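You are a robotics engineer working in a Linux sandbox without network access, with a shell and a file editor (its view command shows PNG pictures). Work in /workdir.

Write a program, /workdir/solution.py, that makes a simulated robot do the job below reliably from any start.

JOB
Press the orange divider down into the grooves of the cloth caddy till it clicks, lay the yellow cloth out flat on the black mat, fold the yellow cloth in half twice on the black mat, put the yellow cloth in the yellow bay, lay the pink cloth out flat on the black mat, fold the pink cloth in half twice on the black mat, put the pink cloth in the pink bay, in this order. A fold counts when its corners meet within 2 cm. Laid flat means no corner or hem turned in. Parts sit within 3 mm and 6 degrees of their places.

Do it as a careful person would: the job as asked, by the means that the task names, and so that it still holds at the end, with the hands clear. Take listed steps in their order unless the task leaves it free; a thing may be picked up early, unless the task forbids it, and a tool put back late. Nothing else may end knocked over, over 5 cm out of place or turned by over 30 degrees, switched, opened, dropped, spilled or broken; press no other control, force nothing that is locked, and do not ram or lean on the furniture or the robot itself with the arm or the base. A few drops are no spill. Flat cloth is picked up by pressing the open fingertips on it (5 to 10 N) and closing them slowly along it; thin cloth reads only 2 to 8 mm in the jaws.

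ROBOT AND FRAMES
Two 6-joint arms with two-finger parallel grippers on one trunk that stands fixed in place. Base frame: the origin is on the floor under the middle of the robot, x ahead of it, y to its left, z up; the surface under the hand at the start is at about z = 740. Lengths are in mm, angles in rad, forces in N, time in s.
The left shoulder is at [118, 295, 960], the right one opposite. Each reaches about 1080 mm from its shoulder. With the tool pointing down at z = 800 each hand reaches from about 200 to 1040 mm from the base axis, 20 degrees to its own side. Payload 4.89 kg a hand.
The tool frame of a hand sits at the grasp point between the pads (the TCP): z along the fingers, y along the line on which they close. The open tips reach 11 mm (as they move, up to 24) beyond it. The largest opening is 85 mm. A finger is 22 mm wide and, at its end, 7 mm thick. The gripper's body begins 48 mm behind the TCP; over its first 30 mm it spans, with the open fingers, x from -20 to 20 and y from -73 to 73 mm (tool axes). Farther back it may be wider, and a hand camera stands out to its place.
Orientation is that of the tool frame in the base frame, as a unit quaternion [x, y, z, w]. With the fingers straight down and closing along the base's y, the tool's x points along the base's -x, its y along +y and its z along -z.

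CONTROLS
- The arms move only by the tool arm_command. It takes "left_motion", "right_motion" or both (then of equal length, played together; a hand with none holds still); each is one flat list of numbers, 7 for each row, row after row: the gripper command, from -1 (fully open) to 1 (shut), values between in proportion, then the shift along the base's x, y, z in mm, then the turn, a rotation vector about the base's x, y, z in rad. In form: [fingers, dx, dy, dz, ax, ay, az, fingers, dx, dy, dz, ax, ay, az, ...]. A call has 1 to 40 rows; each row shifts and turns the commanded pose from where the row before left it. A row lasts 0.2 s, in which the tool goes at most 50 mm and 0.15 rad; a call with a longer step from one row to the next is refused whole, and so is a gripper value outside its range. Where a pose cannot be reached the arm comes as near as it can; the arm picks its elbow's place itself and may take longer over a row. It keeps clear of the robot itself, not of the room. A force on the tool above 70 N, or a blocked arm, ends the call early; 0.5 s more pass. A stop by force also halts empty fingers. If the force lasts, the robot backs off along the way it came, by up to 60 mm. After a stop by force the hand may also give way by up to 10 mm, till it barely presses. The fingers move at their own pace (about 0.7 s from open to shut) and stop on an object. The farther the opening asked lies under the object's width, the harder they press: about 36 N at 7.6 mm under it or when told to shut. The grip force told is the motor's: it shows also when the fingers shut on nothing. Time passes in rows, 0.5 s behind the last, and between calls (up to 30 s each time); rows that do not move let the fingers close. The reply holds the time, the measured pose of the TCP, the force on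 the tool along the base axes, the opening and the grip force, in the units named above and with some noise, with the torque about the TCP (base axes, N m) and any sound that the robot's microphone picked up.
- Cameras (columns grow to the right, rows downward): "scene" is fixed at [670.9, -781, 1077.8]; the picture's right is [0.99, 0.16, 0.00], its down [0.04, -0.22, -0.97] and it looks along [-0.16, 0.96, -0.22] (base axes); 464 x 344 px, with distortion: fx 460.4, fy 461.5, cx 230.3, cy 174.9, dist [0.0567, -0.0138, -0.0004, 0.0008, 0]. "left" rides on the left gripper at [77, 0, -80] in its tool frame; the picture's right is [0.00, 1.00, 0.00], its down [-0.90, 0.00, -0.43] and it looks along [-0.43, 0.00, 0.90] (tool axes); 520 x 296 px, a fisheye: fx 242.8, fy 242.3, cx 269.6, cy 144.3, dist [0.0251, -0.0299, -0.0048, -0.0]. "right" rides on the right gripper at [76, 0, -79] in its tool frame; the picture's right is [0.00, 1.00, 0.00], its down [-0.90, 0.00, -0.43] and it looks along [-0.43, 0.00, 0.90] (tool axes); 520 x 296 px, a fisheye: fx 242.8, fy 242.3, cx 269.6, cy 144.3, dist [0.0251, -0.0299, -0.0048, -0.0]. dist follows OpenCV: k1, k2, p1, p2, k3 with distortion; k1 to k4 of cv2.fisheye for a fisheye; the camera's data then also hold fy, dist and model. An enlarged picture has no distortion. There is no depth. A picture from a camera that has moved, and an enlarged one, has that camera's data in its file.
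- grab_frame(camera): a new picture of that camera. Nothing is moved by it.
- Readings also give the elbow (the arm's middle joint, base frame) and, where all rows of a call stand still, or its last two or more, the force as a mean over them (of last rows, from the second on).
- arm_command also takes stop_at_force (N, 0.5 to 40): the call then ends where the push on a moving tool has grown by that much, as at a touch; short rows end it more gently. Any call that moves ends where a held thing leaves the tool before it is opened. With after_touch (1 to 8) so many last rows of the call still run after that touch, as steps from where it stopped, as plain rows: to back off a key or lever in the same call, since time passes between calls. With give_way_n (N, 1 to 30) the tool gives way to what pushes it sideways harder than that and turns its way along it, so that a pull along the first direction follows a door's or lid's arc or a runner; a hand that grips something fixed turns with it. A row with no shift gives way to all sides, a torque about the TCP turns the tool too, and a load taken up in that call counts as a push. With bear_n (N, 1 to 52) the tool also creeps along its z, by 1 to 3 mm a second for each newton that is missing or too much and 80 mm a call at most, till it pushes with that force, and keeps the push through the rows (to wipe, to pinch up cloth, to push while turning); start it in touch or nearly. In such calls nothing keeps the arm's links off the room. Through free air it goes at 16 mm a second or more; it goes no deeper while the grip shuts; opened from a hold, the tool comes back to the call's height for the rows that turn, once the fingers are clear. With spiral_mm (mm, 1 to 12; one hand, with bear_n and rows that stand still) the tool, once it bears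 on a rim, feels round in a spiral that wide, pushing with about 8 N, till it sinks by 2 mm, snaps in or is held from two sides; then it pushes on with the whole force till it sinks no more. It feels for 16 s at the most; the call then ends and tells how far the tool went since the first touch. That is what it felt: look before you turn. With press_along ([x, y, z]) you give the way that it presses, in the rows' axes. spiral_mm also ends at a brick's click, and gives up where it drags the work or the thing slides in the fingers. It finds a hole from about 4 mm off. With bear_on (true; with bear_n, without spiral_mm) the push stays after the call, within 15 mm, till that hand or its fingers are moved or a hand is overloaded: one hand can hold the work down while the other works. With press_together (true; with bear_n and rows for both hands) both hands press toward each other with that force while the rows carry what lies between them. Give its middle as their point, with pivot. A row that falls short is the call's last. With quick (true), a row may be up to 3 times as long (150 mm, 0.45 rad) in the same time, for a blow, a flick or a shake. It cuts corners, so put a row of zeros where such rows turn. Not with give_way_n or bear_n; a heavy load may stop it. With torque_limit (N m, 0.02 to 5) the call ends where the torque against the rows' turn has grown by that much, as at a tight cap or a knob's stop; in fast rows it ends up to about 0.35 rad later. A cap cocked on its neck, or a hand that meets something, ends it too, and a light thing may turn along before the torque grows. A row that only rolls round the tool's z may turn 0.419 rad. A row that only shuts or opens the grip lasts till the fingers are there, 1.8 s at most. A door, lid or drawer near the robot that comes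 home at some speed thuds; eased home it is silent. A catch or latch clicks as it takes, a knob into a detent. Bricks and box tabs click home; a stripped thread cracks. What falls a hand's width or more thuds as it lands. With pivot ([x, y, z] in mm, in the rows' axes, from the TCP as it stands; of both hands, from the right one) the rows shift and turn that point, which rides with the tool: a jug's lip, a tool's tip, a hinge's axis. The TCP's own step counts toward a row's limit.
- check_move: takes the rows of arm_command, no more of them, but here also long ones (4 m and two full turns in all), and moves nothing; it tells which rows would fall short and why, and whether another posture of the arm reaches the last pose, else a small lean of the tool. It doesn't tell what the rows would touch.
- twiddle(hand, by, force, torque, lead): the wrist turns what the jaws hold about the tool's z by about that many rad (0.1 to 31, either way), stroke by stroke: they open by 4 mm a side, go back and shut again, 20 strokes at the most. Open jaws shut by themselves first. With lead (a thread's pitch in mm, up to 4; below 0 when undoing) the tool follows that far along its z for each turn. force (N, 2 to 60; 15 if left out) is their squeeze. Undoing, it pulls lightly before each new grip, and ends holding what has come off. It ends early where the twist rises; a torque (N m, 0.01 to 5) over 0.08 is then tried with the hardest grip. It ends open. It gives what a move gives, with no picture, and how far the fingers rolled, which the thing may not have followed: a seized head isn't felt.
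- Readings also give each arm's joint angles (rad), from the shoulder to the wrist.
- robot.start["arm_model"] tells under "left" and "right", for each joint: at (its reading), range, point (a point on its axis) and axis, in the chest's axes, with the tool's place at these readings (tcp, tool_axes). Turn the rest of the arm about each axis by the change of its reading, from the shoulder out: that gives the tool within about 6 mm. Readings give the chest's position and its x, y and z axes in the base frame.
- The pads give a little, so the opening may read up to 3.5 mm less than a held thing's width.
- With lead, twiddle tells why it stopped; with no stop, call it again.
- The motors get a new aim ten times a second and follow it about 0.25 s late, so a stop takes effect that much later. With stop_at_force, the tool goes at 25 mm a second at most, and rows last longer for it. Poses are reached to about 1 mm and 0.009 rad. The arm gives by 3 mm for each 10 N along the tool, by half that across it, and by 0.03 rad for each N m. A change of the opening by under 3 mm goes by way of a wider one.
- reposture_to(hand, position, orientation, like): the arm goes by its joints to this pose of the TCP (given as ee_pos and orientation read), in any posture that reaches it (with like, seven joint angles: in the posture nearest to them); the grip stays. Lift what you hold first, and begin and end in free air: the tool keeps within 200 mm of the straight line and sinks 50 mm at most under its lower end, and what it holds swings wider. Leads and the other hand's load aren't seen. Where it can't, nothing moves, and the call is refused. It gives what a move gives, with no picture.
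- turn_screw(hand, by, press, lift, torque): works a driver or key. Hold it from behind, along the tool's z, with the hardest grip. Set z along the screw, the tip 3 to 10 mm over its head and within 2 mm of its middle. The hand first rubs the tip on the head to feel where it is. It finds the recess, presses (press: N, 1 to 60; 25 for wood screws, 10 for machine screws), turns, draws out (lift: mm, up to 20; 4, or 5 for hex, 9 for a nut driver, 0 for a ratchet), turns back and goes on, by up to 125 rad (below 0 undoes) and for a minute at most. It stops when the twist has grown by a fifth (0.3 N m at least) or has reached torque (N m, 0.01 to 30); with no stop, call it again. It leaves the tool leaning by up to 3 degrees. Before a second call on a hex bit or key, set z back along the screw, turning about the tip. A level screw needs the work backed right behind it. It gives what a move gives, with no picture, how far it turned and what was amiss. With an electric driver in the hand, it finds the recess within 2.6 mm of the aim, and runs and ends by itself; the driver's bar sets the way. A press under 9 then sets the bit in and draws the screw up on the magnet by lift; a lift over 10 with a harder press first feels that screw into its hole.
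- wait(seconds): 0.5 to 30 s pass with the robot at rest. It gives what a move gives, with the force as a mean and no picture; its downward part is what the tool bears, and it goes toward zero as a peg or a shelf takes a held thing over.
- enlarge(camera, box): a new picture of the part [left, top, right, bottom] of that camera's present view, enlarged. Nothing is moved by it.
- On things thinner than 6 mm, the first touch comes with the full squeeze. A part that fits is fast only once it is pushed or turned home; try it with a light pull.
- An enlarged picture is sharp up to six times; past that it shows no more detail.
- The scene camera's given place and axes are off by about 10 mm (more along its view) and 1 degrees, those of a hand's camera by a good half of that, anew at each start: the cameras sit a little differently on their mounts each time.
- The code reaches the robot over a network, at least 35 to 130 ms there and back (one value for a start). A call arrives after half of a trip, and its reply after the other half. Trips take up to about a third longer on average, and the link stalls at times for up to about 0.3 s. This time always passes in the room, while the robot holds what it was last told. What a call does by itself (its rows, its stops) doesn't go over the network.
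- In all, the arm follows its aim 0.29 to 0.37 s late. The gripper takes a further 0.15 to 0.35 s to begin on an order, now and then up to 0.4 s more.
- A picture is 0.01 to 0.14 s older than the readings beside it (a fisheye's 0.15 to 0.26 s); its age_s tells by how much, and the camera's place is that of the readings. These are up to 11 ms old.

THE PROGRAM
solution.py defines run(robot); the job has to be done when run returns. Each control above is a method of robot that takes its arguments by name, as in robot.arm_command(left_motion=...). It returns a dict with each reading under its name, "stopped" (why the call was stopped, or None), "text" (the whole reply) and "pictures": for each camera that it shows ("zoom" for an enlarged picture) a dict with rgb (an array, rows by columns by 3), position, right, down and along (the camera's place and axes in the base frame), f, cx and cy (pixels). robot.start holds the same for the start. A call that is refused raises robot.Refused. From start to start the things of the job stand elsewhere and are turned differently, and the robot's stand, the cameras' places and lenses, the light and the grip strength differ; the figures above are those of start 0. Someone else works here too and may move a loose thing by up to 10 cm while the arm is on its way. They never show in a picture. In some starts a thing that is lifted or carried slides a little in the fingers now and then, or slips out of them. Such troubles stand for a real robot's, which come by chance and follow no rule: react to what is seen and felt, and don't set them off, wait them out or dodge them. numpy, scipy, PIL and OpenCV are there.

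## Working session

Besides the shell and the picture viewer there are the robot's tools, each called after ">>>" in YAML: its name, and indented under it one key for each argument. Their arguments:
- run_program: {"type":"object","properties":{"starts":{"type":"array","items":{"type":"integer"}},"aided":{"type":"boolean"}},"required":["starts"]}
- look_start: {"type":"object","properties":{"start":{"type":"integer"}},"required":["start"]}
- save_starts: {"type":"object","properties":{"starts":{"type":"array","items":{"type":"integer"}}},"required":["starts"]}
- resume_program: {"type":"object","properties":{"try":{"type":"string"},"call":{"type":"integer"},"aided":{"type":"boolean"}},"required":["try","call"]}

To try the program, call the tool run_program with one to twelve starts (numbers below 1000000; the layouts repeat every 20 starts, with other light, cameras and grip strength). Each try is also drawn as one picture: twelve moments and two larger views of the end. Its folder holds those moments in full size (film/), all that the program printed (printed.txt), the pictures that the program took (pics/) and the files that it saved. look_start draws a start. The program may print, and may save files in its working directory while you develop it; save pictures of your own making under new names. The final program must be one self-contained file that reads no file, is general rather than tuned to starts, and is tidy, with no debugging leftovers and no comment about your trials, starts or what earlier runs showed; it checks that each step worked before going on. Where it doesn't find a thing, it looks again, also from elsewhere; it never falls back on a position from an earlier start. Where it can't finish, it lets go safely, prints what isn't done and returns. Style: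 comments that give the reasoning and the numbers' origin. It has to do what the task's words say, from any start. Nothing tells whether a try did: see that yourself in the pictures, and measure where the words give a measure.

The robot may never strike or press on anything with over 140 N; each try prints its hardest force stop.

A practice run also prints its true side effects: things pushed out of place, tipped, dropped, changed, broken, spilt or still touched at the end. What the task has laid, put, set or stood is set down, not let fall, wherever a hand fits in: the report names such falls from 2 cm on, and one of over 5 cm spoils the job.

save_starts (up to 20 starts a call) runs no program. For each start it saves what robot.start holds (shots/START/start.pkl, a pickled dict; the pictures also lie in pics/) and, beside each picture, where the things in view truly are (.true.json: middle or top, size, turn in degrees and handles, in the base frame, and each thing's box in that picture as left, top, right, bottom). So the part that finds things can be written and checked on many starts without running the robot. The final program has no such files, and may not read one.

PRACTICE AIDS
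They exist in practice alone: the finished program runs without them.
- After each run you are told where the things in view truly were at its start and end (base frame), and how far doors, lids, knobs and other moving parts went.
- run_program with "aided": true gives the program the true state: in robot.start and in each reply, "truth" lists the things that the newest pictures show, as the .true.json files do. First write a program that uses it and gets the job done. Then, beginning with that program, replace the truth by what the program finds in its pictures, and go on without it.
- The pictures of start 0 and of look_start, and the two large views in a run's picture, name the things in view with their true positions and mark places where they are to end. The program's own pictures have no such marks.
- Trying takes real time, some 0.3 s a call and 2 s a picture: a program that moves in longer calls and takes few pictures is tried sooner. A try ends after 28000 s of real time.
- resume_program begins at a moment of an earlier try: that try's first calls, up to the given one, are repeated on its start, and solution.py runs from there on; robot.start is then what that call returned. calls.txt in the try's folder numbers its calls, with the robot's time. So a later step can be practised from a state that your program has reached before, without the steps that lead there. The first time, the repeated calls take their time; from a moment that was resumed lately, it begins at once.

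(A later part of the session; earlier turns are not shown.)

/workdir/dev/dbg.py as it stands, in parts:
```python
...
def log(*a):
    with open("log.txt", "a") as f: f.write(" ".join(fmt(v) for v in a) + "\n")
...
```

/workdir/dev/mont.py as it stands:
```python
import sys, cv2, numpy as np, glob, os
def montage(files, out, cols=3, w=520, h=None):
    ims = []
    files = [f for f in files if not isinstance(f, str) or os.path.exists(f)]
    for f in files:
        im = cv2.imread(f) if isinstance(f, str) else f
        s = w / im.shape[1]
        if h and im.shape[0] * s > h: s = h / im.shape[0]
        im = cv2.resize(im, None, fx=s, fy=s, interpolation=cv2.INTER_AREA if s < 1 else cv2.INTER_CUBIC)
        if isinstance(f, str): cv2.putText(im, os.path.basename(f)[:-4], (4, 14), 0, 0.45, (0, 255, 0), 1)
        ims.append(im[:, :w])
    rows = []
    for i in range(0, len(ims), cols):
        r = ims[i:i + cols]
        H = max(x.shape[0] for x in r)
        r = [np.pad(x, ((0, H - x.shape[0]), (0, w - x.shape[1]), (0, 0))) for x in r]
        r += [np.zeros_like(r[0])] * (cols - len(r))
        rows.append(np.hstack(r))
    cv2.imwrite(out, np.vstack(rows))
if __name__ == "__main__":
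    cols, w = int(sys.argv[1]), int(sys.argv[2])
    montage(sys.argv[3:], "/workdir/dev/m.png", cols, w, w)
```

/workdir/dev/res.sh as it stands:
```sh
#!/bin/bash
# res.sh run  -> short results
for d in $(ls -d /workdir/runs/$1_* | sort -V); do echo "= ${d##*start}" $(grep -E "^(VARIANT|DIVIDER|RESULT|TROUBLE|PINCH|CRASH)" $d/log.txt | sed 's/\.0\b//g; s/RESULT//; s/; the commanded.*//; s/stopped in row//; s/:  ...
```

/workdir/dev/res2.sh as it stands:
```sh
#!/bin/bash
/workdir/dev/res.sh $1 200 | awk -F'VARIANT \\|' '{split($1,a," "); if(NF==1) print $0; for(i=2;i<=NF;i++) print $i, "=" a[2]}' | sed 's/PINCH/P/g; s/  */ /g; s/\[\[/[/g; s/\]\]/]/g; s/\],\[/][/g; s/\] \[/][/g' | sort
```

>>> run_program:
  starts: [240,241,242,243,244,245,246,247,248,249,250,251]
  aided: true

```text
start 240: the program ran to its end; ended at 545 s after 370 calls; force stops 0; side effects: none; picture: runs/035_start240/film.png
truly, at the start (base frame, mm): handled divider middle [620.0, -181.0, 788.0], turned 3.0 degrees; yellow cloth middle [630.0, 671.0, 755.0], its own corners [[554.0, 775.0, 747.0], [554.0, 568.0, 744.0], [705.0, 582.0, 741.0], [712.0, 776.0, 741.0]], 36% lying open; black mat top [730.0, 330.0, 740.0], turned 90.0 degrees; yellow bay top [828.0, 0.0, 744.0], turned 90.0 degrees; pink cloth middle [831.0, 671.0, 754.0], its own corners [[723.0, 769.0, 743.0], [744.0, 578.0, 741.0], [887.0, 573.0, 741.0], [900.0, 764.0, 741.0]], 37% lying open; pink bay top [632.0, 0.0, 744.0], turned 90.0 degrees; cloth caddy middle [730.0, 0.0, 760.0], turned -90.0 degrees; divider stand middle [620.0, -181.0, 751.0], turned 3.0 degrees
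truly, at the end (base frame, mm): handled divider middle [620.0, -181.0, 788.0], turned 3.0 degrees; yellow cloth middle [833.0, 2.0, 754.0], its own corners [[896.0, 79.0, 746.0], [897.0, 74.0, 748.0], [904.0, 63.0, 745.0], [906.0, 66.0, 747.0]], 23% lying open; black mat top [730.0, 330.0, 740.0], turned 90.0 degrees; yellow bay top [828.0, 0.0, 744.0], turned 90.0 degrees; pink cloth middle [629.0, 5.0, 753.0], its own corners [[563.0, 86.0, 745.0], [564.0, 82.0, 748.0], [565.0, 80.0, 751.0], [556.0, 70.0, 747.0]], 25% lying open; pink bay top [632.0, 0.0, 744.0], turned 90.0 degrees; cloth caddy middle [730.0, 0.0, 760.0], turned -90.0 degrees; divider stand middle [620.0, -181.0, 751.0], turned 3.0 degrees; silicone spacer middle [380.0, -305.0, 749.0], turned -90.0 degrees; silicone spacer middle [392.0, -355.0, 749.0], turned -90.0 degrees; carriage plate middle [540.0, -370.0, 762.0], turned -90.0 degrees; silicone spacer middle [380.0, -405.0, 749.0], turned -90.0 degrees; silicone spacer middle [392.0, -455.0, 749.0], turned -90.0 degrees; belt clamp middle [380.0, -530.0, 749.0], turned -96.0 degrees

start 241: the program ran to its end; ended at 642 s after 450 calls; force stops 0; side effects: none; picture: runs/035_start241/film.png
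truly, at the start (base frame, mm): handled divider middle [673.0, -190.0, 788.0], turned 20.0 degrees; yellow cloth middle [630.0, 671.0, 755.0], its own corners [[554.0, 775.0, 747.0], [554.0, 568.0, 744.0], [705.0, 582.0, 741.0], [712.0, 776.0, 741.0]], 36% lying open; black mat top [730.0, 330.0, 740.0], turned 90.0 degrees; yellow bay top [828.0, 0.0, 744.0], turned 90.0 degrees; pink cloth middle [831.0, 671.0, 754.0], its own corners [[723.0, 769.0, 743.0], [744.0, 578.0, 741.0], [887.0, 573.0, 741.0], [900.0, 764.0, 741.0]], 37% lying open; pink bay top [632.0, 0.0, 744.0], turned 90.0 degrees; cloth caddy middle [730.0, 0.0, 760.0], turned -90.0 degrees; divider stand middle [673.0, -190.0, 751.0], turned 20.0 degrees
truly, at the end (base frame, mm): handled divider middle [673.0, -190.0, 788.0], turned 20.0 degrees; yellow cloth middle [833.0, -1.0, 752.0], its own corners [[904.0, 73.0, 747.0], [908.0, 66.0, 747.0], [906.0, 67.0, 748.0], [899.0, 75.0, 749.0]], 26% lying open; black mat top [730.0, 330.0, 740.0], turned 90.0 degrees; yellow bay top [828.0, 0.0, 744.0], turned 90.0 degrees; pink cloth middle [634.0, 15.0, 753.0], its own corners [[559.0, 83.0, 747.0], [570.0, 91.0, 745.0], [569.0, 90.0, 747.0], [560.0, 79.0, 752.0]], 26% lying open; pink bay top [632.0, 0.0, 744.0], turned 90.0 degrees; cloth caddy middle [730.0, 0.0, 760.0], turned -90.0 degrees; divider stand middle [673.0, -190.0, 751.0], turned 20.0 degrees; silicone spacer middle [380.0, -305.0, 749.0], turned -90.0 degrees; silicone spacer middle [392.0, -355.0, 749.0], turned -90.0 degrees; carriage plate middle [540.0, -370.0, 762.0], turned -90.0 degrees; silicone spacer middle [380.0, -405.0, 749.0], turned -90.0 degrees; silicone spacer middle [392.0, -455.0, 749.0], turned -90.0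 degrees; belt clamp middle [380.0, -530.0, 749.0], turned -96.0 degrees

start 242: the program ran to its end; ended at 591 s after 394 calls; force stops 0; side effects: none; picture: runs/035_start242/film.png
truly, at the start (base frame, mm): handled divider middle [620.0, -191.0, 788.0], turned 12.0 degrees; yellow cloth middle [630.0, 671.0, 755.0], its own corners [[554.0, 775.0, 747.0], [554.0, 568.0, 744.0], [705.0, 582.0, 741.0], [712.0, 776.0, 741.0]], 36% lying open; black mat top [730.0, 330.0, 740.0], turned 90.0 degrees; yellow bay top [828.0, 0.0, 744.0], turned 90.0 degrees; pink cloth middle [831.0, 671.0, 754.0], its own corners [[723.0, 769.0, 743.0], [744.0, 578.0, 741.0], [887.0, 573.0, 741.0], [900.0, 764.0, 741.0]], 37% lying open; pink bay top [632.0, 0.0, 744.0], turned 90.0 degrees; cloth caddy middle [730.0, 0.0, 760.0], turned -90.0 degrees; divider stand middle [620.0, -191.0, 751.0], turned 12.0 degrees
truly, at the end (base frame, mm): handled divider middle [620.0, -191.0, 788.0], turned 12.0 degrees; yellow cloth middle [828.0, 6.0, 756.0], its own corners [[897.0, 75.0, 745.0], [886.0, 80.0, 746.0], [893.0, 69.0, 747.0], [904.0, 64.0, 745.0]], 21% lying open; black mat top [730.0, 330.0, 740.0], turned 90.0 degrees; pink cloth middle [633.0, 12.0, 756.0], its own corners [[561.0, 67.0, 745.0], [576.0, 77.0, 745.0], [574.0, 76.0, 746.0], [568.0, 77.0, 747.0]], 23% lying open; pink bay top [632.0, 0.0, 744.0], turned 90.0 degrees; cloth caddy middle [730.0, 0.0, 760.0], turned -90.0 degrees; divider stand middle [620.0, -191.0, 751.0], turned 12.0 degrees; silicone spacer middle [380.0, -305.0, 749.0], turned -90.0 degrees; silicone spacer middle [392.0, -355.0, 749.0], turned -90.0 degrees; carriage plate middle [540.0, -370.0,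 762.0], turned -90.0 degrees; carriage rest middle [540.0, -370.0, 747.0], turned -90.0 degrees; silicone spacer middle [380.0, -405.0, 749.0], turned -90.0 degrees; silicone spacer middle [392.0, -455.0, 749.0], turned -90.0 degrees; belt clamp middle [380.0, -530.0, 749.0], turned -96.0 degrees

start 243: the program ran to its end; ended at 751 s after 537 calls; force stops 0; side effects: none; picture: runs/035_start243/film.png
truly, at the start (base frame, mm): handled divider middle [780.0, -194.0, 788.0], turned 11.0 degrees; yellow cloth middle [630.0, 671.0, 755.0], its own corners [[554.0, 775.0, 747.0], [554.0, 568.0, 744.0], [705.0, 582.0, 741.0], [712.0, 776.0, 741.0]], 36% lying open; black mat top [730.0, 330.0, 740.0], turned 90.0 degrees; yellow bay top [828.0, 0.0, 744.0], turned 90.0 degrees; pink cloth middle [831.0, 671.0, 754.0], its own corners [[723.0, 769.0, 743.0], [744.0, 578.0, 741.0], [887.0, 573.0, 741.0], [900.0, 764.0, 741.0]], 37% lying open; pink bay top [632.0, 0.0, 744.0], turned 90.0 degrees; cloth caddy middle [730.0, 0.0, 760.0], turned -90.0 degrees; divider stand middle [780.0, -194.0, 751.0], turned 11.0 degrees
truly, at the end (base frame, mm): handled divider middle [780.0, -194.0, 788.0], turned 11.0 degrees; yellow cloth middle [828.0, 6.0, 758.0], its own corners [[902.0, 61.0, 745.0], [898.0, 74.0, 745.0], [900.0, 74.0, 746.0], [896.0, 78.0, 747.0]], 22% lying open; black mat top [730.0, 330.0, 740.0], turned 90.0 degrees; yellow bay top [828.0, 0.0, 744.0], turned 90.0 degrees; pink cloth middle [634.0, 6.0, 754.0], its own corners [[560.0, 71.0, 745.0], [568.0, 83.0, 745.0], [565.0, 75.0, 747.0], [561.0, 69.0, 750.0]], 23% lying open; pink bay top [632.0, 0.0, 744.0], turned 90.0 degrees; cloth caddy middle [730.0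, 0.0, 760.0], turned -90.0 degrees; silicone spacer middle [380.0, -305.0, 749.0], turned -90.0 degrees; silicone spacer middle [392.0, -355.0, 749.0], turned -90.0 degrees; divider stand middle [780.0, -194.0, 751.0], turned 11.0 degrees; carriage plate middle [540.0, -370.0, 762.0], turned -90.0 degrees; silicone spacer middle [380.0, -405.0, 749.0], turned -90.0 degrees; silicone spacer middle [392.0, -455.0, 749.0], turned -90.0 degrees; belt clamp middle [380.0, -530.0, 749.0], turned -96.0 degrees

start 244: the program ran to its end; ended at 593 s after 381 calls; force stops 1, the hardest at 70 N; side effects: none; picture: runs/035_start244/film.png
truly, at the start (base frame, mm): handled divider middle [726.0, -195.0, 788.0], turned -13.0 degrees; yellow cloth middle [630.0, 671.0, 755.0], its own corners [[554.0, 775.0, 747.0], [554.0, 568.0, 744.0], [705.0, 582.0, 741.0], [712.0, 776.0, 741.0]], 36% lying open; black mat top [730.0, 330.0, 740.0], turned 90.0 degrees; yellow bay top [828.0, 0.0, 744.0], turned 90.0 degrees; pink cloth middle [831.0, 671.0, 754.0], its own corners [[723.0, 769.0, 743.0], [744.0, 578.0, 741.0], [887.0, 573.0, 741.0], [900.0, 764.0, 741.0]], 37% lying open; pink bay top [632.0, 0.0, 744.0], turned 90.0 degrees; cloth caddy middle [730.0, 0.0, 760.0], turned -90.0 degrees; divider stand middle [726.0, -195.0, 751.0], turned -13.0 degrees
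truly, at the end (base frame, mm): handled divider middle [726.0, -195.0, 788.0], turned -13.0 degrees; yellow cloth middle [825.0, 8.0, 757.0], its own corners [[905.0, 65.0, 745.0], [898.0, 71.0, 746.0], [902.0, 65.0, 747.0], [904.0, 70.0, 750.0]], 20% lying open; black mat top [730.0, 330.0, 740.0], turned 90.0 degrees; yellow bay top [828.0, 0.0, 744.0], turned 90.0 degrees; pink cloth middle [632.0, 8.0, 753.0], its own corners [[550.0, 75.0, 745.0], [555.0, 75.0, 749.0], [556.0, 72.0, 752.0], [550.0, 65.0, 751.0]], 25% lying open; pink bay top [632.0, 0.0, 744.0], turned 90.0 degrees; cloth caddy middle [730.0, 0.0, 760.0], turned -90.0 degrees; divider stand middle [726.0, -195.0, 751.0], turned -13.0 degrees; silicone spacer middle [380.0, -305.0, 749.0], turned -90.0 degrees; silicone spacer middle [392.0, -355.0, 749.0], turned -90.0 degrees; carriage plate middle [540.0, -370.0, 762.0], turned -90.0 degrees; silicone spacer middle [380.0, -405.0, 749.0], turned -90.0 degrees; silicone spacer middle [392.0, -455.0, 749.0], turned -90.0 degrees; belt clamp middle [380.0, -530.0, 749.0], turned -96.0 degrees

start 245: the program ran to its end; ended at 568 s after 385 calls; force stops 0; side effects: none; picture: runs/035_start245/film.png
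truly, at the start (base frame, mm): handled divider middle [632.0, -184.0, 788.0], turned 22.0 degrees; yellow cloth middle [630.0, 671.0, 755.0], its own corners [[554.0, 775.0, 747.0], [554.0, 568.0, 744.0], [705.0, 582.0, 741.0], [712.0, 776.0, 741.0]], 36% lying open; black mat top [730.0, 330.0, 740.0], turned 90.0 degrees; yellow bay top [828.0, 0.0, 744.0], turned 90.0 degrees; pink cloth middle [831.0, 671.0, 754.0], its own corners [[723.0, 769.0, 743.0], [744.0, 578.0, 741.0], [887.0, 573.0, 741.0], [900.0, 764.0, 741.0]], 37% lying open; pink bay top [632.0, 0.0, 744.0], turned 90.0 degrees; cloth caddy middle [730.0, 0.0, 760.0], turned -90.0 degrees; divider stand middle [632.0, -184.0, 751.0], turned 22.0 degrees
truly, at the end (base frame, mm): handled divider middle [632.0, -184.0, 788.0], turned 22.0 degrees; yellow cloth middle [837.0, 3.0, 755.0], its own corners [[900.0, 76.0, 745.0], [879.0, 84.0, 748.0], [894.0, 70.0, 748.0], [899.0, 71.0, 748.0]], 22% lying open; black mat top [730.0, 330.0, 740.0], turned 90.0 degrees; yellow bay top [828.0, 0.0, 744.0], turned 90.0 degrees; pink cloth middle [641.0, 2.0, 761.0], its own corners [[634.0, 30.0, 745.0], [572.0, 75.0, 745.0], [571.0, 94.0, 745.0], [576.0, 89.0, 752.0]], 24% lying open; pink bay top [632.0, 0.0, 744.0], turned 90.0 degrees; cloth caddy middle [730.0, 0.0, 760.0], turned -90.0 degrees; divider stand middle [632.0, -184.0, 751.0], turned 22.0 degrees; silicone spacer middle [380.0, -305.0, 749.0], turned -90.0 degrees; silicone spacer middle [392.0, -355.0, 749.0], turned -90.0 degrees; carriage plate middle [540.0, -370.0, 762.0], turned -90.0 degrees; silicone spacer middle [380.0, -405.0, 749.0], turned -90.0 degrees; silicone spacer middle [392.0, -455.0, 749.0], turned -90.0 degrees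; belt clamp middle [380.0, -530.0, 749.0], turned -96.0 degrees

start 246: the program ran to its end; ended at 575 s after 408 calls; force stops 1, the hardest at 70 N; side effects: none; picture: runs/035_start246/film.png
truly, at the start (base frame, mm): handled divider middle [607.0, -171.0, 788.0], turned -6.0 degrees; yellow cloth middle [630.0, 671.0, 755.0], its own corners [[554.0, 775.0, 747.0], [554.0, 568.0, 744.0], [705.0, 582.0, 741.0], [712.0, 776.0, 741.0]], 36% lying open; black mat top [730.0, 330.0, 740.0], turned 90.0 degrees; yellow bay top [828.0, 0.0, 744.0], turned 90.0 degrees; pink cloth middle [831.0, 671.0, 754.0], its own corners [[723.0, 769.0, 743.0], [744.0, 578.0, 741.0], [887.0, 573.0, 741.0], [900.0, 764.0, 741.0]], 37% lying open; pink bay top [632.0, 0.0, 744.0], turned 90.0 degrees; cloth caddy middle [730.0, 0.0, 760.0], turned -90.0 degrees; divider stand middle [607.0, -171.0, 751.0], turned -6.0 degrees
truly, at the end (base frame, mm): handled divider middle [607.0, -171.0, 788.0], turned -6.0 degrees; yellow cloth middle [829.0, 1.0, 752.0], its own corners [[897.0, 75.0, 745.0], [893.0, 69.0, 748.0], [895.0, 66.0, 749.0], [899.0, 64.0, 748.0]], 24% lying open; black mat top [730.0, 330.0, 740.0], turned 90.0 degrees; yellow bay top [828.0, 0.0, 744.0], turned 90.0 degrees; pink cloth middle [637.0, 11.0, 753.0], its own corners [[556.0, 54.0, 757.0], [557.0, 65.0, 754.0], [562.0, 65.0, 755.0], [560.0, 64.0, 757.0]], 25% lying open; pink bay top [632.0, 0.0, 744.0], turned 90.0 degrees; cloth caddy middle [730.0, 0.0, 760.0], turned -90.0 degrees; divider stand middle [607.0, -171.0, 751.0], turned -6.0 degrees; silicone spacer middle [380.0, -305.0, 749.0], turned -90.0 degrees; silicone spacer middle [392.0, -355.0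, 749.0], turned -90.0 degrees; carriage plate middle [540.0, -370.0, 762.0], turned -90.0 degrees; silicone spacer middle [380.0, -405.0, 749.0], turned -90.0 degrees; silicone spacer middle [392.0, -455.0, 749.0], turned -90.0 degrees; belt clamp middle [380.0, -530.0, 749.0], turned -96.0 degrees

start 247: the program ran to its end; ended at 527 s after 347 calls; force stops 0; side effects: none; picture: runs/035_start247/film.png
truly, at the start (base frame, mm): handled divider middle [612.0, -170.0, 788.0], turned 1.0 degrees; yellow cloth middle [630.0, 671.0, 755.0], its own corners [[554.0, 775.0, 747.0], [554.0, 568.0, 744.0], [705.0, 582.0, 741.0], [712.0, 776.0, 741.0]], 36% lying open; black mat top [730.0, 330.0, 740.0], turned 90.0 degrees; yellow bay top [828.0, 0.0, 744.0], turned 90.0 degrees; pink cloth middle [831.0, 671.0, 754.0], its own corners [[723.0, 769.0, 743.0], [744.0, 578.0, 741.0], [887.0, 573.0, 741.0], [900.0, 764.0, 741.0]], 37% lying open; pink bay top [632.0, 0.0, 744.0], turned 90.0 degrees; cloth caddy middle [730.0, 0.0, 760.0], turned -90.0 degrees; divider stand middle [612.0, -170.0, 751.0], turned 1.0 degrees
truly, at the end (base frame, mm): handled divider middle [612.0, -170.0, 788.0], turned 1.0 degrees; yellow cloth middle [832.0, 3.0, 755.0], its own corners [[900.0, 73.0, 745.0], [891.0, 75.0, 748.0], [902.0, 65.0, 746.0], [906.0, 66.0, 746.0]], 22% lying open; black mat top [730.0, 330.0, 740.0], turned 90.0 degrees; yellow bay top [828.0, 0.0, 744.0], turned 90.0 degrees; pink cloth middle [628.0, 11.0, 755.0], its own corners [[572.0, 52.0, 745.0], [579.0, 94.0, 745.0], [578.0, 94.0, 747.0], [565.0, 88.0, 754.0]], 24% lying open; pink bay top [632.0, 0.0, 744.0], turned 90.0 degrees; cloth caddy middle [730.0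, 0.0, 760.0], turned -90.0 degrees; divider stand middle [612.0, -170.0, 751.0], turned 1.0 degrees; silicone spacer middle [380.0, -305.0, 749.0], turned -90.0 degrees; silicone spacer middle [392.0, -355.0, 749.0], turned -90.0 degrees; carriage plate middle [540.0, -370.0, 762.0], turned -90.0 degrees; silicone spacer middle [380.0, -405.0, 749.0], turned -90.0 degrees; silicone spacer middle [392.0, -455.0, 749.0], turned -90.0 degrees; belt clamp middle [380.0, -530.0, 749.0], turned -96.0 degrees

start 248: the program ran to its end; ended at 208 s after 141 calls; force stops 0; side effects: wipe yellow is still touched; picture: runs/035_start248/film.png
truly, at the start (base frame, mm): handled divider middle [648.0, -204.0, 788.0], turned -6.0 degrees; yellow cloth middle [630.0, 671.0, 755.0], its own corners [[554.0, 775.0, 747.0], [554.0, 568.0, 744.0], [705.0, 582.0, 741.0], [712.0, 776.0, 741.0]], 36% lying open; black mat top [730.0, 330.0, 740.0], turned 90.0 degrees; yellow bay top [828.0, 0.0, 744.0], turned 90.0 degrees; pink cloth middle [831.0, 671.0, 754.0], its own corners [[723.0, 769.0, 743.0], [744.0, 578.0, 741.0], [887.0, 573.0, 741.0], [900.0, 764.0, 741.0]], 37% lying open; pink bay top [632.0, 0.0, 744.0], turned 90.0 degrees; cloth caddy middle [730.0, 0.0, 760.0], turned -90.0 degrees
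truly, at the end (base frame, mm): handled divider middle [648.0, -204.0, 788.0], turned -6.0 degrees; yellow cloth middle [705.0, 230.0, 759.0], its own corners [[568.0, 287.0, 749.0], [570.0, 279.0, 741.0], [825.0, 297.0, 741.0], [825.0, 298.0, 743.0]], 42% lying open; black mat top [730.0, 330.0, 740.0], turned 90.0 degrees; yellow bay top [828.0, 0.0, 744.0], turned 90.0 degrees; pink cloth middle [831.0, 670.0, 754.0], its own corners [[723.0, 769.0, 743.0], [747.0, 572.0, 741.0], [887.0, 573.0, 741.0], [900.0, 764.0, 741.0]], 38% lying open; pink bay top [632.0, 0.0, 744.0], turned 90.0 degrees; cloth caddy middle [730.0, 0.0, 760.0], turned -90.0 degrees; divider stand middle [648.0, -204.0, 751.0], turned -6.0 degrees

start 249: the program ran to its end; ended at 186 s after 127 calls; force stops 0; side effects: wipe yellow is still touched; picture: runs/035_start249/film.png
truly, at the start (base frame, mm): handled divider middle [644.0, -168.0, 788.0], turned -18.0 degrees; yellow cloth middle [630.0, 671.0, 755.0], its own corners [[554.0, 775.0, 747.0], [554.0, 568.0, 744.0], [705.0, 582.0, 741.0], [712.0, 776.0, 741.0]], 36% lying open; black mat top [730.0, 330.0, 740.0], turned 90.0 degrees; yellow bay top [828.0, 0.0, 744.0], turned 90.0 degrees; pink cloth middle [831.0, 671.0, 754.0], its own corners [[723.0, 769.0, 743.0], [744.0, 578.0, 741.0], [887.0, 573.0, 741.0], [900.0, 764.0, 741.0]], 37% lying open; pink bay top [632.0, 0.0, 744.0], turned 90.0 degrees; cloth caddy middle [730.0, 0.0, 760.0], turned -90.0 degrees; divider stand middle [644.0, -168.0, 751.0], turned -18.0 degrees
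truly, at the end (base frame, mm): handled divider middle [644.0, -168.0, 788.0], turned -18.0 degrees; yellow cloth middle [458.0, -191.0, 838.0], its own corners [[399.0, -200.0, 855.0], [382.0, -232.0, 858.0], [513.0, -145.0, 741.0], [423.0, -104.0, 741.0]], 20% lying open; black mat top [730.0, 330.0, 740.0], turned 90.0 degrees; yellow bay top [828.0, 0.0, 744.0], turned 90.0 degrees; pink cloth middle [831.0, 670.0, 754.0], its own corners [[723.0, 769.0, 743.0], [747.0, 572.0, 741.0], [887.0, 573.0, 741.0], [900.0, 764.0, 741.0]], 38% lying open; pink bay top [632.0, 0.0, 744.0], turned 90.0 degrees; silicone spacer middle [380.0, -305.0, 749.0], turned -90.0 degrees; silicone spacer middle [392.0, -355.0, 749.0], turned -90.0 degrees; carriage plate middle [540.0, -370.0, 762.0], turned -90.0 degrees; silicone spacer middle [380.0, -405.0, 749.0], turned -90.0 degrees; divider stand middle [644.0, -168.0, 751.0], turned -18.0 degrees; silicone spacer middle [392.0, -455.0, 749.0], turned -90.0 degrees; belt clamp middle [380.0, -530.0, 749.0], turned -96.0 degrees; cloth caddy middle [730.0, 0.0, 760.0], turned -90.0 degrees

start 250: the program ran to its end; ended at 679 s after 468 calls; force stops 0; side effects: none; picture: runs/035_start250/film.png
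truly, at the start (base frame, mm): handled divider middle [707.0, -206.0, 788.0], turned -4.0 degrees; yellow cloth middle [630.0, 671.0, 755.0], its own corners [[554.0, 775.0, 747.0], [554.0, 568.0, 744.0], [705.0, 582.0, 741.0], [712.0, 776.0, 741.0]], 36% lying open; black mat top [730.0, 330.0, 740.0], turned 90.0 degrees; yellow bay top [828.0, 0.0, 744.0], turned 90.0 degrees; pink cloth middle [831.0, 671.0, 754.0], its own corners [[723.0, 769.0, 743.0], [744.0, 578.0, 741.0], [887.0, 573.0, 741.0], [900.0, 764.0, 741.0]], 37% lying open; pink bay top [632.0, 0.0, 744.0], turned 90.0 degrees; cloth caddy middle [730.0, 0.0, 760.0], turned -90.0 degrees; divider stand middle [707.0, -206.0, 751.0], turned -4.0 degrees; silicone spacer middle [380.0, -305.0, 749.0], turned -90.0 degrees
truly, at the end (base frame, mm): handled divider middle [707.0, -206.0, 788.0], turned -4.0 degrees; yellow cloth middle [825.0, 7.0, 757.0], its own corners [[899.0, 70.0, 745.0], [893.0, 74.0, 746.0], [895.0, 71.0, 746.0], [897.0, 72.0, 747.0]], 20% lying open; black mat top [730.0, 330.0, 740.0], turned 90.0 degrees; yellow bay top [828.0, 0.0, 744.0], turned 90.0 degrees; pink cloth middle [634.0, 4.0, 752.0], its own corners [[553.0, 69.0, 746.0], [555.0, 67.0, 748.0], [562.0, 69.0, 752.0], [559.0, 61.0, 752.0]], 25% lying open; pink bay top [632.0, 0.0, 744.0], turned 90.0 degrees; cloth caddy middle [730.0, 0.0, 760.0], turned -90.0 degrees; divider stand middle [707.0, -206.0, 751.0], turned -4.0 degrees; silicone spacer middle [380.0, -305.0, 749.0], turned -90.0 degrees; silicone spacer middle [392.0, -355.0, 749.0], turned -90.0 degrees; carriage plate middle [540.0, -370.0, 762.0], turned -90.0 degrees; silicone spacer middle [380.0, -405.0, 749.0], turned -90.0 degrees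; silicone spacer middle [392.0, -455.0, 749.0], turned -90.0 degrees; belt clamp middle [380.0, -530.0, 749.0], turned -96.0 degrees

start 251: the program ran to its end; ended at 581 s after 397 calls; force stops 0; side effects: none; picture: runs/035_start251/film.png
truly, at the start (base frame, mm): handled divider middle [750.0, -177.0, 788.0], turned -26.0 degrees; yellow cloth middle [630.0, 671.0, 755.0], its own corners [[554.0, 775.0, 747.0], [554.0, 568.0, 744.0], [705.0, 582.0, 741.0], [712.0, 776.0, 741.0]], 36% lying open; black mat top [730.0, 330.0, 740.0], turned 90.0 degrees; yellow bay top [828.0, 0.0, 744.0], turned 90.0 degrees; pink cloth middle [831.0, 671.0, 754.0], its own corners [[723.0, 769.0, 743.0], [744.0, 578.0, 741.0], [887.0, 573.0, 741.0], [900.0, 764.0, 741.0]], 37% lying open; pink bay top [632.0, 0.0, 744.0], turned 90.0 degrees; cloth caddy middle [730.0, 0.0, 760.0], turned -90.0 degrees; divider stand middle [750.0, -177.0, 751.0], turned -26.0 degrees
truly, at the end (base frame, mm): handled divider middle [750.0, -177.0, 788.0], turned -26.0 degrees; yellow cloth middle [829.0, 4.0, 754.0], its own corners [[888.0, 79.0, 747.0], [892.0, 73.0, 747.0], [899.0, 68.0, 746.0], [903.0, 69.0, 745.0]], 23% lying open; black mat top [730.0, 330.0, 740.0], turned 90.0 degrees; yellow bay top [828.0, 0.0, 744.0], turned 90.0 degrees; pink cloth middle [631.0, 8.0, 753.0], its own corners [[562.0, 83.0, 745.0], [567.0, 83.0, 745.0], [569.0, 83.0, 747.0], [561.0, 80.0, 753.0]], 25% lying open; pink bay top [632.0, 0.0, 744.0], turned 90.0 degrees; cloth caddy middle [730.0, 0.0, 760.0], turned -90.0 degrees; divider stand middle [750.0, -177.0, 751.0], turned -26.0 degrees; silicone spacer middle [380.0, -305.0, 749.0], turned -90.0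 degrees; silicone spacer middle [392.0, -355.0, 749.0], turned -90.0 degrees; carriage plate middle [540.0, -370.0, 762.0], turned -90.0 degrees; carriage rest middle [540.0, -370.0, 747.0], turned -90.0 degrees; silicone spacer middle [380.0, -405.0, 749.0], turned -90.0 degrees; silicone spacer middle [392.0, -455.0, 749.0], turned -90.0 degrees; belt clamp middle [380.0, -530.0, 749.0], turned -96.0 degrees
```

```bash
cd /workdir/dev; ./res2.sh 035 | cut -c1-230; grep -h -B3 -A2 "passed its limit" ../runs/035_*/log.txt | cut -c1-150
```

```text
 C0 T12 F0 y flat 3 P 2.3 2.4 f1 [-3,8][0,2] 149 151 305 P 3.8 3.1 f2 [-6,16][-1,8][-4,6] S17 h18 a28 159 154 P 4.4 z S15 d S14 o S21 bay [-8,16][-7,11][2,3] S17 h35 a23 =240
 C0 T12 F1 p flat 4 P 2.7 3 f1 [-3,7][-3,2] 151 151 305 P 4 2.9 f2 [-8,15][0,5][-4,5] S17 h27 a27 160 154 P 6.6 z S15 d S15 o S19 bay [-2,6][-1,2][-9,-10] S17 h30 a25 =240
 C0 T20 F1 y flat 3 P 2.9 2.9 f1 [-3,8][-1,3] 150 153 303 P 4.4 4 f2 [-7,15][-2,10][-6,10] S16 h17 a28 153 155 P 4.3 z S24 d S25 o S14 bay [3,0][-4,6][2,5] S9 h39 a20 =244
 C0 T20 F2 p flat 4 P 2.8 2.4 f1 [-4,5][-3,2] 151 152 306 P 3.8 4.6 f2 [-6,13][-1,6][-3,5] S14 h18 a27 159 152 P 5.7 z S13 d S15 o S19 bay [-6,3][-1,3][-6,-7] S11 h31 a25 =244
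 C0 T28 F2 y flat 3 P 2.7 3.3 f1 [-1,9][0,1] 151 153 306 P 0 4.6 CRASH Trouble('the cloth is not in the hand') =248
 C1 T12 F3 y flat 3 P 3.1 2.8 CRASH Trouble('the left hand fell short of its goal') =249
 C1 T20 F0 y flat 8 P 3.1 2.3 f1 [-4,6][-3,3] 150 153 305 P 4.4 3.7 TROUBLE ply f2 [-8,13][0,5][-4,7] S15 h24 a27 156 155 P 5.2 z S19 d S19 o S14 bay [-2,6][2,-1][-7,8] S12 h30 a26 =241
 C1 T20 F1 p flat 4 P 3.5 2.9 f1 [-3,8][-2,1] 152 152 306 P 4 3.8 f2 [-5,6][1,-2][-2,2] S10 h16 a27 154 152 P 5.3 z S11 d S11 o S21 bay [-10,-7][1,1][-9,-11] S17 h32 a26 =241
 C1 T28 F1 y flat 4 P 2.8 2.3 f1 [-5,6][-3,0] 150 154 306 P 3.6 2.8 f2 [-7,15][1,8][-3,5] S16 h19 a27 162 154 P 4.2 z S20 d S20 o S27 bay [6,6][-15,14][5,1] S23 h36 a22 =245
 C1 T28 F2 p flat 4 P 2.7 2.8 f1 [7,7][3,-18] 156 154 303 P 2.8 3.2 f2 [-57,2][5,-13][7,-26] S69 h34 a27 159 147 P 5 z S37 d S90 o S90 bay [63,-64][1,-19][5,-5] S89 h58 a24 =245
 C2 T12 F2 y flat 6 P 2.7 3.3 f1 [-3,6][-2,1] 149 152 305 P 4.1 5.5 f2 [-3,13][2,5][-2,4] S13 h18 a28 159 152 P 6.3 z S16 d S15 o S10 bay [2,9][-2,3][4,-1] S10 h31 a24 =246
 C2 T12 F3 p flat 4 P 2.1 2.8 f1 [-1,7][-1,0] 152 153 305 P 5.1 5 f2 [-8,12][-4,6][-6,7] S14 h17 a28 157 155 P 7.2 z S9 d S9 o S14 bay [-6,-11][-5,0][-2,-1] S12 h34 a25 =246
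 C2 T20 F0 p flat 4 P 2.8 2.7 f1 [-4,5][-4,2] 151 152 306 P 3.7 3.9 f2 [-6,10][-2,9][-2,5] S12 h17 a27 156 152 P 8.3 z S14 d S17 o S14 bay [-9,0][-7,-2][-3,-8] S11 h31 a25 =250
 C2 T20 F3 y flat 9 P 2.5 2.6 f1 [-5,5][-5,4] 150 151 307 P 3.7 4.8 f2 [-8,14][0,9][-4,5] S16 h17 a28 160 153 P 6 z S19 d S23 o S18 bay [4,-1][-2,3][2,1] S7 h41 a20 =250
 C2 T28 F0 y flat 5 P 4 2.8 f1 [-4,6][-1,2] 151 153 306 P 3.7 2.3 f2 [-5,18][1,11][-3,10] S18 h17 a27 159 154 P 5.1 z S16 d S20 o S18 bay [4,6][-7,11][11,-5] S24 h37 a21 =242
 C2 T28 F1 p flat 4 P 4 4.6 f1 [-4,6][-3,1] 151 151 307 P 3.5 3.9 f2 [-26,8][2,4][-1,5] S29 h21 a27 152 153 P 7.5 z S16 d S17 o S12 bay [-13,-9][2,1][-6,1] S18 h38 a23 =242
 C3 T12 F1 y flat 12 P 2.8 2.8 f1 [-3,7][-3,3] 151 153 307 P 3.3 4.7 f2 [-8,11][-2,1][-9,5] S13 h26 a26 159 157 P 4.1 z S20 d S24 o S17 bay [2,-13][-2,0][-4,4] S18 h37 a22 =243
 C3 T12 F2 p flat 4 P 2.6 2.5 f1 [-4,5][-4,0] 153 153 307 P 3.7 4.2 f2 [-10,8][-3,8][-4,4] S13 h17 a27 157 155 P 3.9 z S14 d S15 o S20 bay [-5,-4][3,8][-4,-6] S16 h35 a23 =243
 C3 T20 F2 y flat 3 P 2.7 2.6 f1 [-2,9][-1,0] 150 152 304 P 4.9 3.5 f2 [-5,12][1,6][-2,7] S13 h19 a27 156 152 P 6.1 z S19 d S20 o S15 bay [-2,8][-11,10][4,1] S17 h36 a22 =247
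 C3 T20 F3 p flat 4 P 2.8 3 f1 [-3,7][-4,1] 150 152 306 P 4.5 4.9 f2 [-36,6][-3,5][-2,4] S36 h19 a27 152 148 P 4.8 z S24 d S26 o S30 bay [-6,-42][1,0][-13,-6] S42 h35 a24 =247
 C3 T28 F0 p flat 4 P 3 3.2 f1 [-4,7][-2,3] 152 153 305 P 3.6 3.7 f2 [-5,10][0,3][-4,5] S11 h18 a26 156 153 P 6.5 z S18 d S17 o S16 bay [-7,0][-2,0][-8,-3] S10 h29 a25 =251
 C3 T28 F3 y flat 3 P 2.6 2.4 f1 [-2,8][-1,1] 152 153 307 P 4.1 3.3 f2 [-4,10][4,5][-3,6] S11 h17 a27 156 156 P 4.9 z S15 d S16 o S19 bay [-11,11][-7,5][4,1] S18 h35 a23 =251
    #169 [261s real 575]  
    #170 [263s real 578] L n=7 p=[703.5, 306.5, 750.7] F=[-0.38, 0.27, 6.89] w=85.6 g=0.4  
    #171 [265s real 579]  
    #172 [266s real 584] L n=1 p=[704.3, 305.5, 763.6] F=[-0.7, -1.0, 7.4] w=29.1 g=2.0 STOP stopped in row 1 (left hand): the force on the tool passe
    #173 [267s real 590]  {'stops so far': '1, the hardest at 70 N'}
    #174 [268s real 595] L n=1 p=[704.0, 306.5, 764.1] F=[-1.92, 0.01, 10.27] w=4.3 g=38.0  {'stops so far': '1, the hardest at 70 N'}
--
    #201 [282s real 571] L n=7 p=[700.0, 315.0, 750.8] F=[-2.16, 0.09, 7.38] w=85.3 g=0.1  
    #202 [283s real 573]  
    #203 [285s real 579] L n=1 p=[701.5, 314.1, 762.9] F=[-7.4, 0.0, 38.0] w=35.5 g=19.2  
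    #204 [286s real 585] STOP stopped (left hand): the force on the tool passed its limit at 70 N (the readings are from after the stop); the commande
    #205 [287s real 587] L n=1 p=[702.3, 315.6, 764.2] F=[-0.88, -0.28, 3.5] w=6.3 g=14.4  {'stops so far': '1, the hardest at 70 N'}
    #206 [288s real 591]  {'stops so far': '1, the hardest at 70 N'}
```

```bash
cd /workdir/runs; tail -42 035_start249/log.txt | grep -v "^  File\|^    [a-z^]" | cut -c1-250; tail -5 035_start249/calls.txt | cut -c1-400
```

```text
    #118 [175s real 321] L n=8 p=[539.5, 516.0, 1181.4] F=[-0.8, 1.2, 0.1] w=85.3 g=0.1  
    #119 [176s real 324]  
      TRUE yellow cloth [[400, -199, 855], [382, -232, 858], [513, -145, 741], [423, -104, 741]] top 997 open 0.19 {'centre': [458.0, -191.0, 838.0]}
    #121 [179s real 332] L n=9 p=[539.0, 149.1, 1179.7] F=[-0.1, 0.1, -1.1] w=85.3 g=0.0  
    #122 [180s real 335]  
      TRUE yellow cloth [[399, -199, 855], [382, -232, 858], [513, -145, 741], [423, -104, 741]] top 997 open 0.20 {'centre': [458.0, -191.0, 838.0]}
    #124 [182s real 342] L n=10 p=[478.0, -128.4, 1132.5] F=[-0.8, 0.3, 0.2] w=85.3 g=0.1  {'left hand out of reach, approached as far as the arm can': 'row 7 (row 7: the arm would meet the other arm; short by 10.0 mm and 0.0 rad)'}
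    #125 [184s real 345]  
    #126 [185s real 347] L n=4 p=[478.2, -128.1, 1132.7] F=[-0.5, -1.0, 0.2] w=85.3 g=0.1  {'left hand out of reach, approached as far as the arm can': 'row 1 (row 1: the arm would meet the other arm; short by 35.0 mm and 0.0 rad)'}
    #127 [186s real 350]  
CRASH Trouble('the left hand fell short of its goal')
Traceback (most recent call last):
<run_path>.Trouble: the left hand fell short of its goal

123 180.1 s grab_frame
124 182.5 s arm_command
125 183.7 s wait
126 184.7 s arm_command
127 185.8 s wait
```

View /workdir/runs/035_start249/film.png

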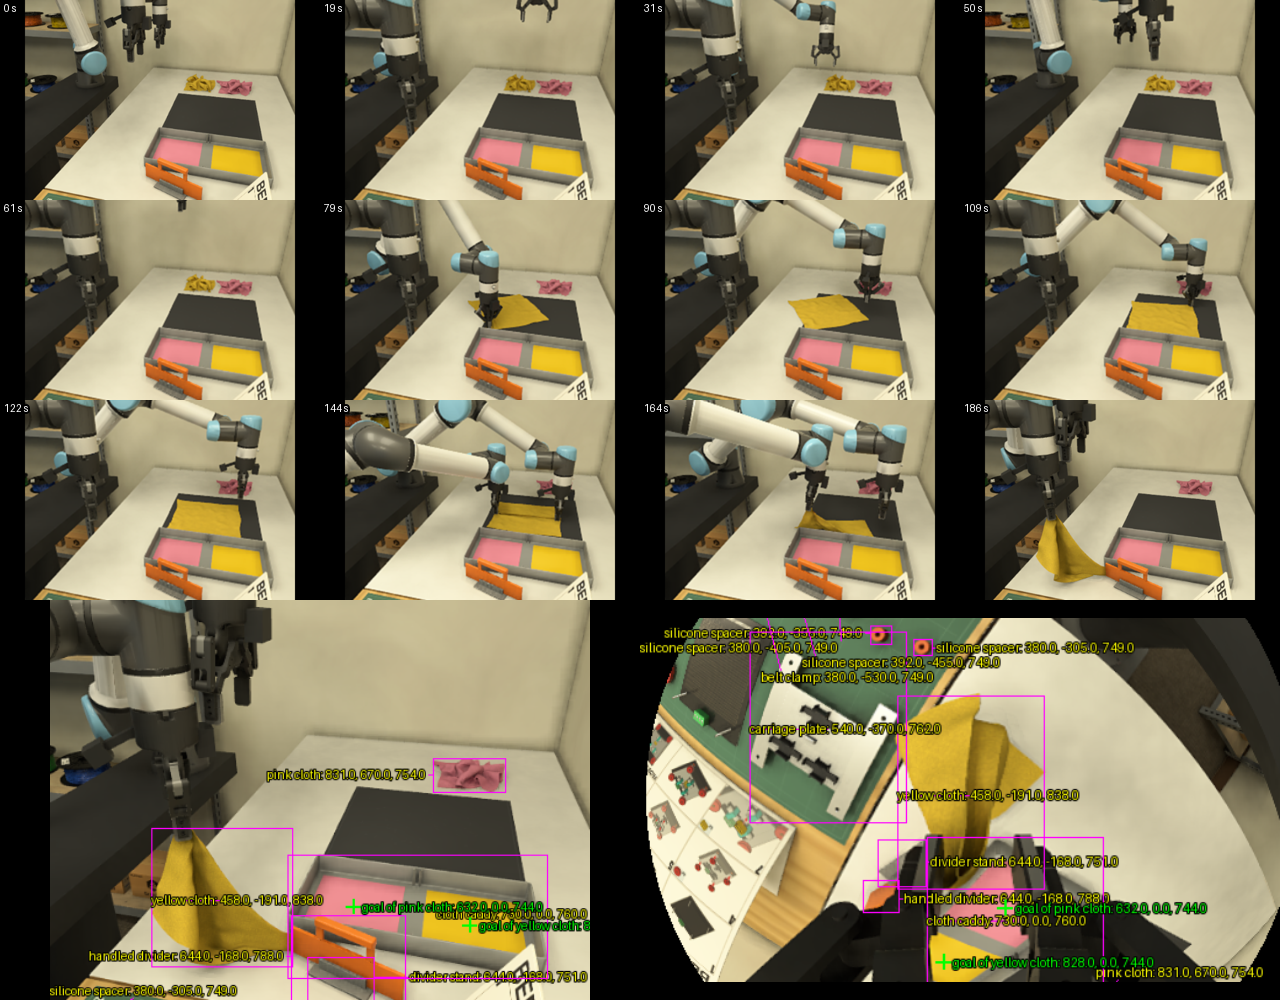

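```bash
cd /workdir/runs; grep -B8 -A22 "^PINCH" 035_start249/log.txt | cut -c1-220; echo; grep -B9 -A3 "^PINCH 0" 035_start248/log.txt | cut -c1-220; cd ../dev; python3 - <<'EOF'
from mont import montage
import glob
f=sorted(glob.glob('/workdir/runs/035_start249/film/*'))
print(f)
EOF
```

```text
    view v/021_l
    #94 [133s real 201] L n=3 p=[837.0, 297.9, 766.0] F=[-0.6, 0.9, 0.1] w=39.4 g=0.0 R n=3 p=[561.5, 292.8, 767.4] F=[-0.5, 0.6, 0.7] w=39.8 g=0.1  
    #95 [135s real 207] L n=7 p=[837.2, 298.0, 764.1] F=[-1.48, 0.38, 5.49] w=40.1 g=0.5 R n=7 p=[561.9, 292.8, 763.7] F=[-1.0, -0.42, 5.48] w=40.9 g=0.7  
    #96 [136s real 210]  
    #97 [142s real 227] L n=1 p=[837.5, 298.4, 765.7] F=[-0.1, 0.9, 7.1] w=3.1 g=4.5 R n=1 p=[563.0, 292.9, 765.7] F=[1.2, -2.0, 6.7] w=2.8 g=8.9  
    #98 [143s real 229]  
    #99 [144s real 231] L n=1 p=[837.5, 298.4, 765.7] F=[0.47, 0.87, 6.66] w=3.1 g=4.2 R n=1 p=[563.0, 292.9, 765.7] F=[1.43, -2.36, 7.17] w=2.8 g=8.6  
    #100 [145s real 235]  
PINCH 3.1 2.8
    #101 [147s real 239] L n=3 p=[833.3, 298.9, 820.8] F=[0.2, -0.1, -0.5] w=2.8 g=3.3 R n=3 p=[560.0, 293.1, 820.9] F=[0.8, -0.1, -1.1] w=2.8 g=8.3  
    #102 [148s real 241]  
    #103 [150s real 249] L n=8 p=[833.5, 407.6, 922.9] F=[-3.8, -0.4, 0.0] w=2.8 g=3.3 R n=8 p=[552.6, 393.0, 932.4] F=[3.8, -0.9, -0.4] w=2.8 g=8.0  
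    #104 [152s real 252]  
    #105 [155s real 264] L n=15 p=[839.0, 185.4, 771.8] F=[-1.3, -0.3, 0.2] w=3.2 g=3.8 R n=15 p=[563.7, 182.1, 772.5] F=[2.4, 0.4, -0.2] w=2.8 g=8.0  
    #106 [156s real 269]  
    #107 [158s real 274] L n=1 p=[839.0, 185.6, 772.0] F=[-0.54, 0.38, -0.11] w=29.9 g=0.1 R n=1 p=[563.5, 182.3, 772.4] F=[0.36, 0.05, 0.12] w=29.4 g=0.0  
    #108 [160s real 278] L n=6 p=[837.8, 146.4, 768.1] F=[0.1, -0.6, -0.5] w=29.9 g=0.2 R n=6 p=[562.5, 141.4, 771.6] F=[0.2, -0.4, 0.0] w=29.4 g=0.0  
    #109 [161s real 281] L n=1 p=[837.7, 146.4, 768.0] F=[0.09, 0.05, -0.06] w=29.9 g=0.1 R n=1 p=[562.6, 141.4, 771.4] F=[0.06, 0.06, 0.09] w=29.4 g=0.1  
    #110 [162s real 285] L n=3 p=[837.7, 145.9, 798.2] F=[-0.2, 0.3, -1.0] w=29.9 g=0.0 R n=3 p=[567.1, 140.2, 799.6] F=[-0.9, 0.1, 0.0] w=29.4 g=0.1  
    #111 [164s real 289] L n=3 p=[838.6, 145.2, 867.2] F=[0.0, -0.2, -0.1] w=29.9 g=0.0 R n=3 p=[567.6, 141.9, 867.4] F=[0.1, 0.2, -0.2] w=29.4 g=0.0  
    #112 [165s real 292]  
    #113 [168s real 303] R n=12 p=[428.7, -202.5, 999.9] F=[-0.1, -0.7, -0.4] w=29.4 g=0.0  
    #114 [169s real 305]  
    #115 [171s real 310] L n=6 p=[704.1, 249.6, 1061.3] F=[0.0, -0.6, 0.4] w=85.3 g=0.0  
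    #116 [172s real 313]  
      TRUE yellow cloth [[400, -199, 855], [382, -232, 858], [513, -145, 741], [423, -104, 741]] top 997 open 0.19 {'centre': [458.0, -191.0, 838.0]}
    view v/022_l
    #118 [175s real 321] L n=8 p=[539.5, 516.0, 1181.4] F=[-0.8, 1.2, 0.1] w=85.3 g=0.1  
    #119 [176s real 324]  
      TRUE yellow cloth [[400, -199, 855], [382, -232, 858], [513, -145, 741], [423, -104, 741]] top 997 open 0.19 {'centre': [458.0, -191.0, 838.0]}
    view v/023_l

    view v/024_l
    #133 [196s real 346] L n=2 p=[694.7, 325.8, 768.9] F=[-0.3, 0.3, -0.4] w=39.8 g=0.1 R n=2 p=[710.8, 179.4, 768.4] F=[0.5, 0.4, -0.8] w=40.0 g=0.2  
    #134 [197s real 350]  
    #135 [200s real 357] L n=7 p=[695.2, 325.7, 765.1] F=[-0.74, -0.43, 5.45] w=40.7 g=0.9 R n=7 p=[710.8, 179.6, 764.4] F=[-0.46, -0.01, 5.7] w=40.5 g=0.5  
    #136 [201s real 361]  
    #137 [203s real 371] L n=1 p=[694.8, 325.9, 766.4] F=[-1.0, 0.9, 7.4] w=0.0 g=24.8 R n=1 p=[710.9, 179.7, 766.1] F=[1.1, -0.2, 6.5] w=4.6 g=19.0  
    #138 [204s real 375]  
    #139 [205s real 379] L n=1 p=[694.8, 325.9, 766.4] F=[-1.27, 1.37, 7.43] w=0.0 g=24.6 R n=1 p=[710.9, 179.7, 766.1] F=[0.9, -0.42, 6.28] w=4.6 g=19.6  
    #140 [206s real 383]  
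PINCH 0.0 4.6
    #141 [208s real 393] L n=3 p=[699.4, 322.7, 818.3] F=[-0.6, 0.1, 0.3] w=0.0 g=24.6 R n=3 p=[708.9, 177.9, 825.0] F=[0.3, -0.8, 0.2] w=4.0 g=18.8  
CRASH Trouble('the cloth is not in the hand')
Traceback (most recent call last):
['/workdir/runs/035_start249/film/00_0s.png', '/workdir/runs/035_start249/film/01_19s.png', '/workdir/runs/035_start249/film/02_31s.png', '/workdir/runs/035_start249/film/03_50s.png', '/workdir/runs/035_start249/film/04_61s.png', '/workdir/runs/035_start249/film/05_79s.png', '/workdir/runs/035_start249/film/06_90s.png', '/workdir/runs/035_start249/film/07_109s.png', '/workdir/runs/035_start249/film/08_122s.png', '/workdir/runs/035_start249/film/09_144s.png', '/workdir/runs/035_start249/film/10_164s.png', '/workdir/runs/035_start249/film/11_186s.png']
```

```bash
cd /workdir/dev; python3 - <<'EOF'
import sys, glob, re
from mont import montage
files=[]
for s,occ in ((248,0),(242,1),(247,1),(245,1),(241,0),(244,1)):
    d=f'/workdir/runs/035_start{s}'; L=open(d+'/log.txt').read().split('\n')
    i=[i for i,l in enumerate(L) if l.startswith('RESULT f1')][occ]
    n=sum('view v/' in l for l in L[:i])
    for k in range(0,5): files+= glob.glob(f'{d}/v/{n+k:03d}_*.png') or files[-1:]
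    print(s,[l[6:130] for l in L[i-3:i+60] if 'TRUE' in l][2:5])
montage(files,'m.png',5,300,300)
EOF
```

```text
248 ["TRUE yellow cloth [[546, 315, 749], [547, 306, 741], [849, 321, 741], [849, 322, 743]] top 753 open 0.53 {'centre': [705.0, "]
242 ["TRUE pink cloth [[547, 325, 743], [551, 319, 741], [853, 311, 741], [850, 312, 743]] top 754 open 0.53 {'centre': [702.0, 24", "TRUE pink cloth [[586, 323, 743], [589, 317, 741], [810, 314, 741], [807, 315, 743]] top 814 open 0.39 {'centre': [702.0, 24", "TRUE pink cloth [[692, 322, 741], [720, 318, 748], [718, 314, 752], [717, 319, 757]] top 761 open 0.27 {'centre': [645.0, 25"]
247 ["TRUE pink cloth [[544, 321, 744], [547, 314, 741], [851, 314, 741], [847, 315, 743]] top 754 open 0.52 {'centre': [700.0, 24", "TRUE pink cloth [[584, 320, 744], [587, 314, 741], [806, 317, 741], [803, 317, 743]] top 814 open 0.39 {'centre': [700.0, 24", "TRUE pink cloth [[676, 323, 741], [709, 322, 741], [712, 317, 742], [710, 321, 746]] top 759 open 0.27 {'centre': [642.0, 24"]
245 ["TRUE pink cloth [[558, 322, 745], [551, 315, 741], [854, 299, 741], [857, 281, 742]] top 755 open 0.53 {'centre': [702.0, 23", "TRUE pink cloth [[598, 320, 744], [593, 314, 741], [818, 293, 741], [820, 272, 742]] top 819 open 0.39 {'centre': [701.0, 23", "TRUE pink cloth [[657, 303, 741], [719, 288, 741], [714, 301, 746], [721, 275, 741]] top 774 open 0.27 {'centre': [636.0, 23"]
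241 ["TRUE yellow cloth [[544, 322, 745], [548, 316, 741], [850, 316, 741], [847, 319, 742]] top 752 open 0.52 {'centre': [701.0, ", "TRUE yellow cloth [[582, 321, 745], [587, 316, 741], [809, 318, 741], [806, 321, 742]] top 812 open 0.39 {'centre': [702.0, ", "TRUE yellow cloth [[708, 330, 741], [716, 322, 742], [716, 317, 743], [712, 324, 746]] top 764 open 0.27 {'centre': [643.0, "]
244 ["TRUE pink cloth [[540, 316, 743], [544, 311, 741], [846, 316, 741], [843, 318, 743]] top 753 open 0.52 {'centre': [698.0, 24", "TRUE pink cloth [[582, 315, 743], [585, 310, 741], [803, 318, 741], [800, 320, 743]] top 812 open 0.39 {'centre': [700.0, 24", "TRUE pink cloth [[708, 330, 741], [713, 323, 743], [714, 317, 744], [711, 322, 746]] top 758 open 0.27 {'centre': [643.0, 24"]
```

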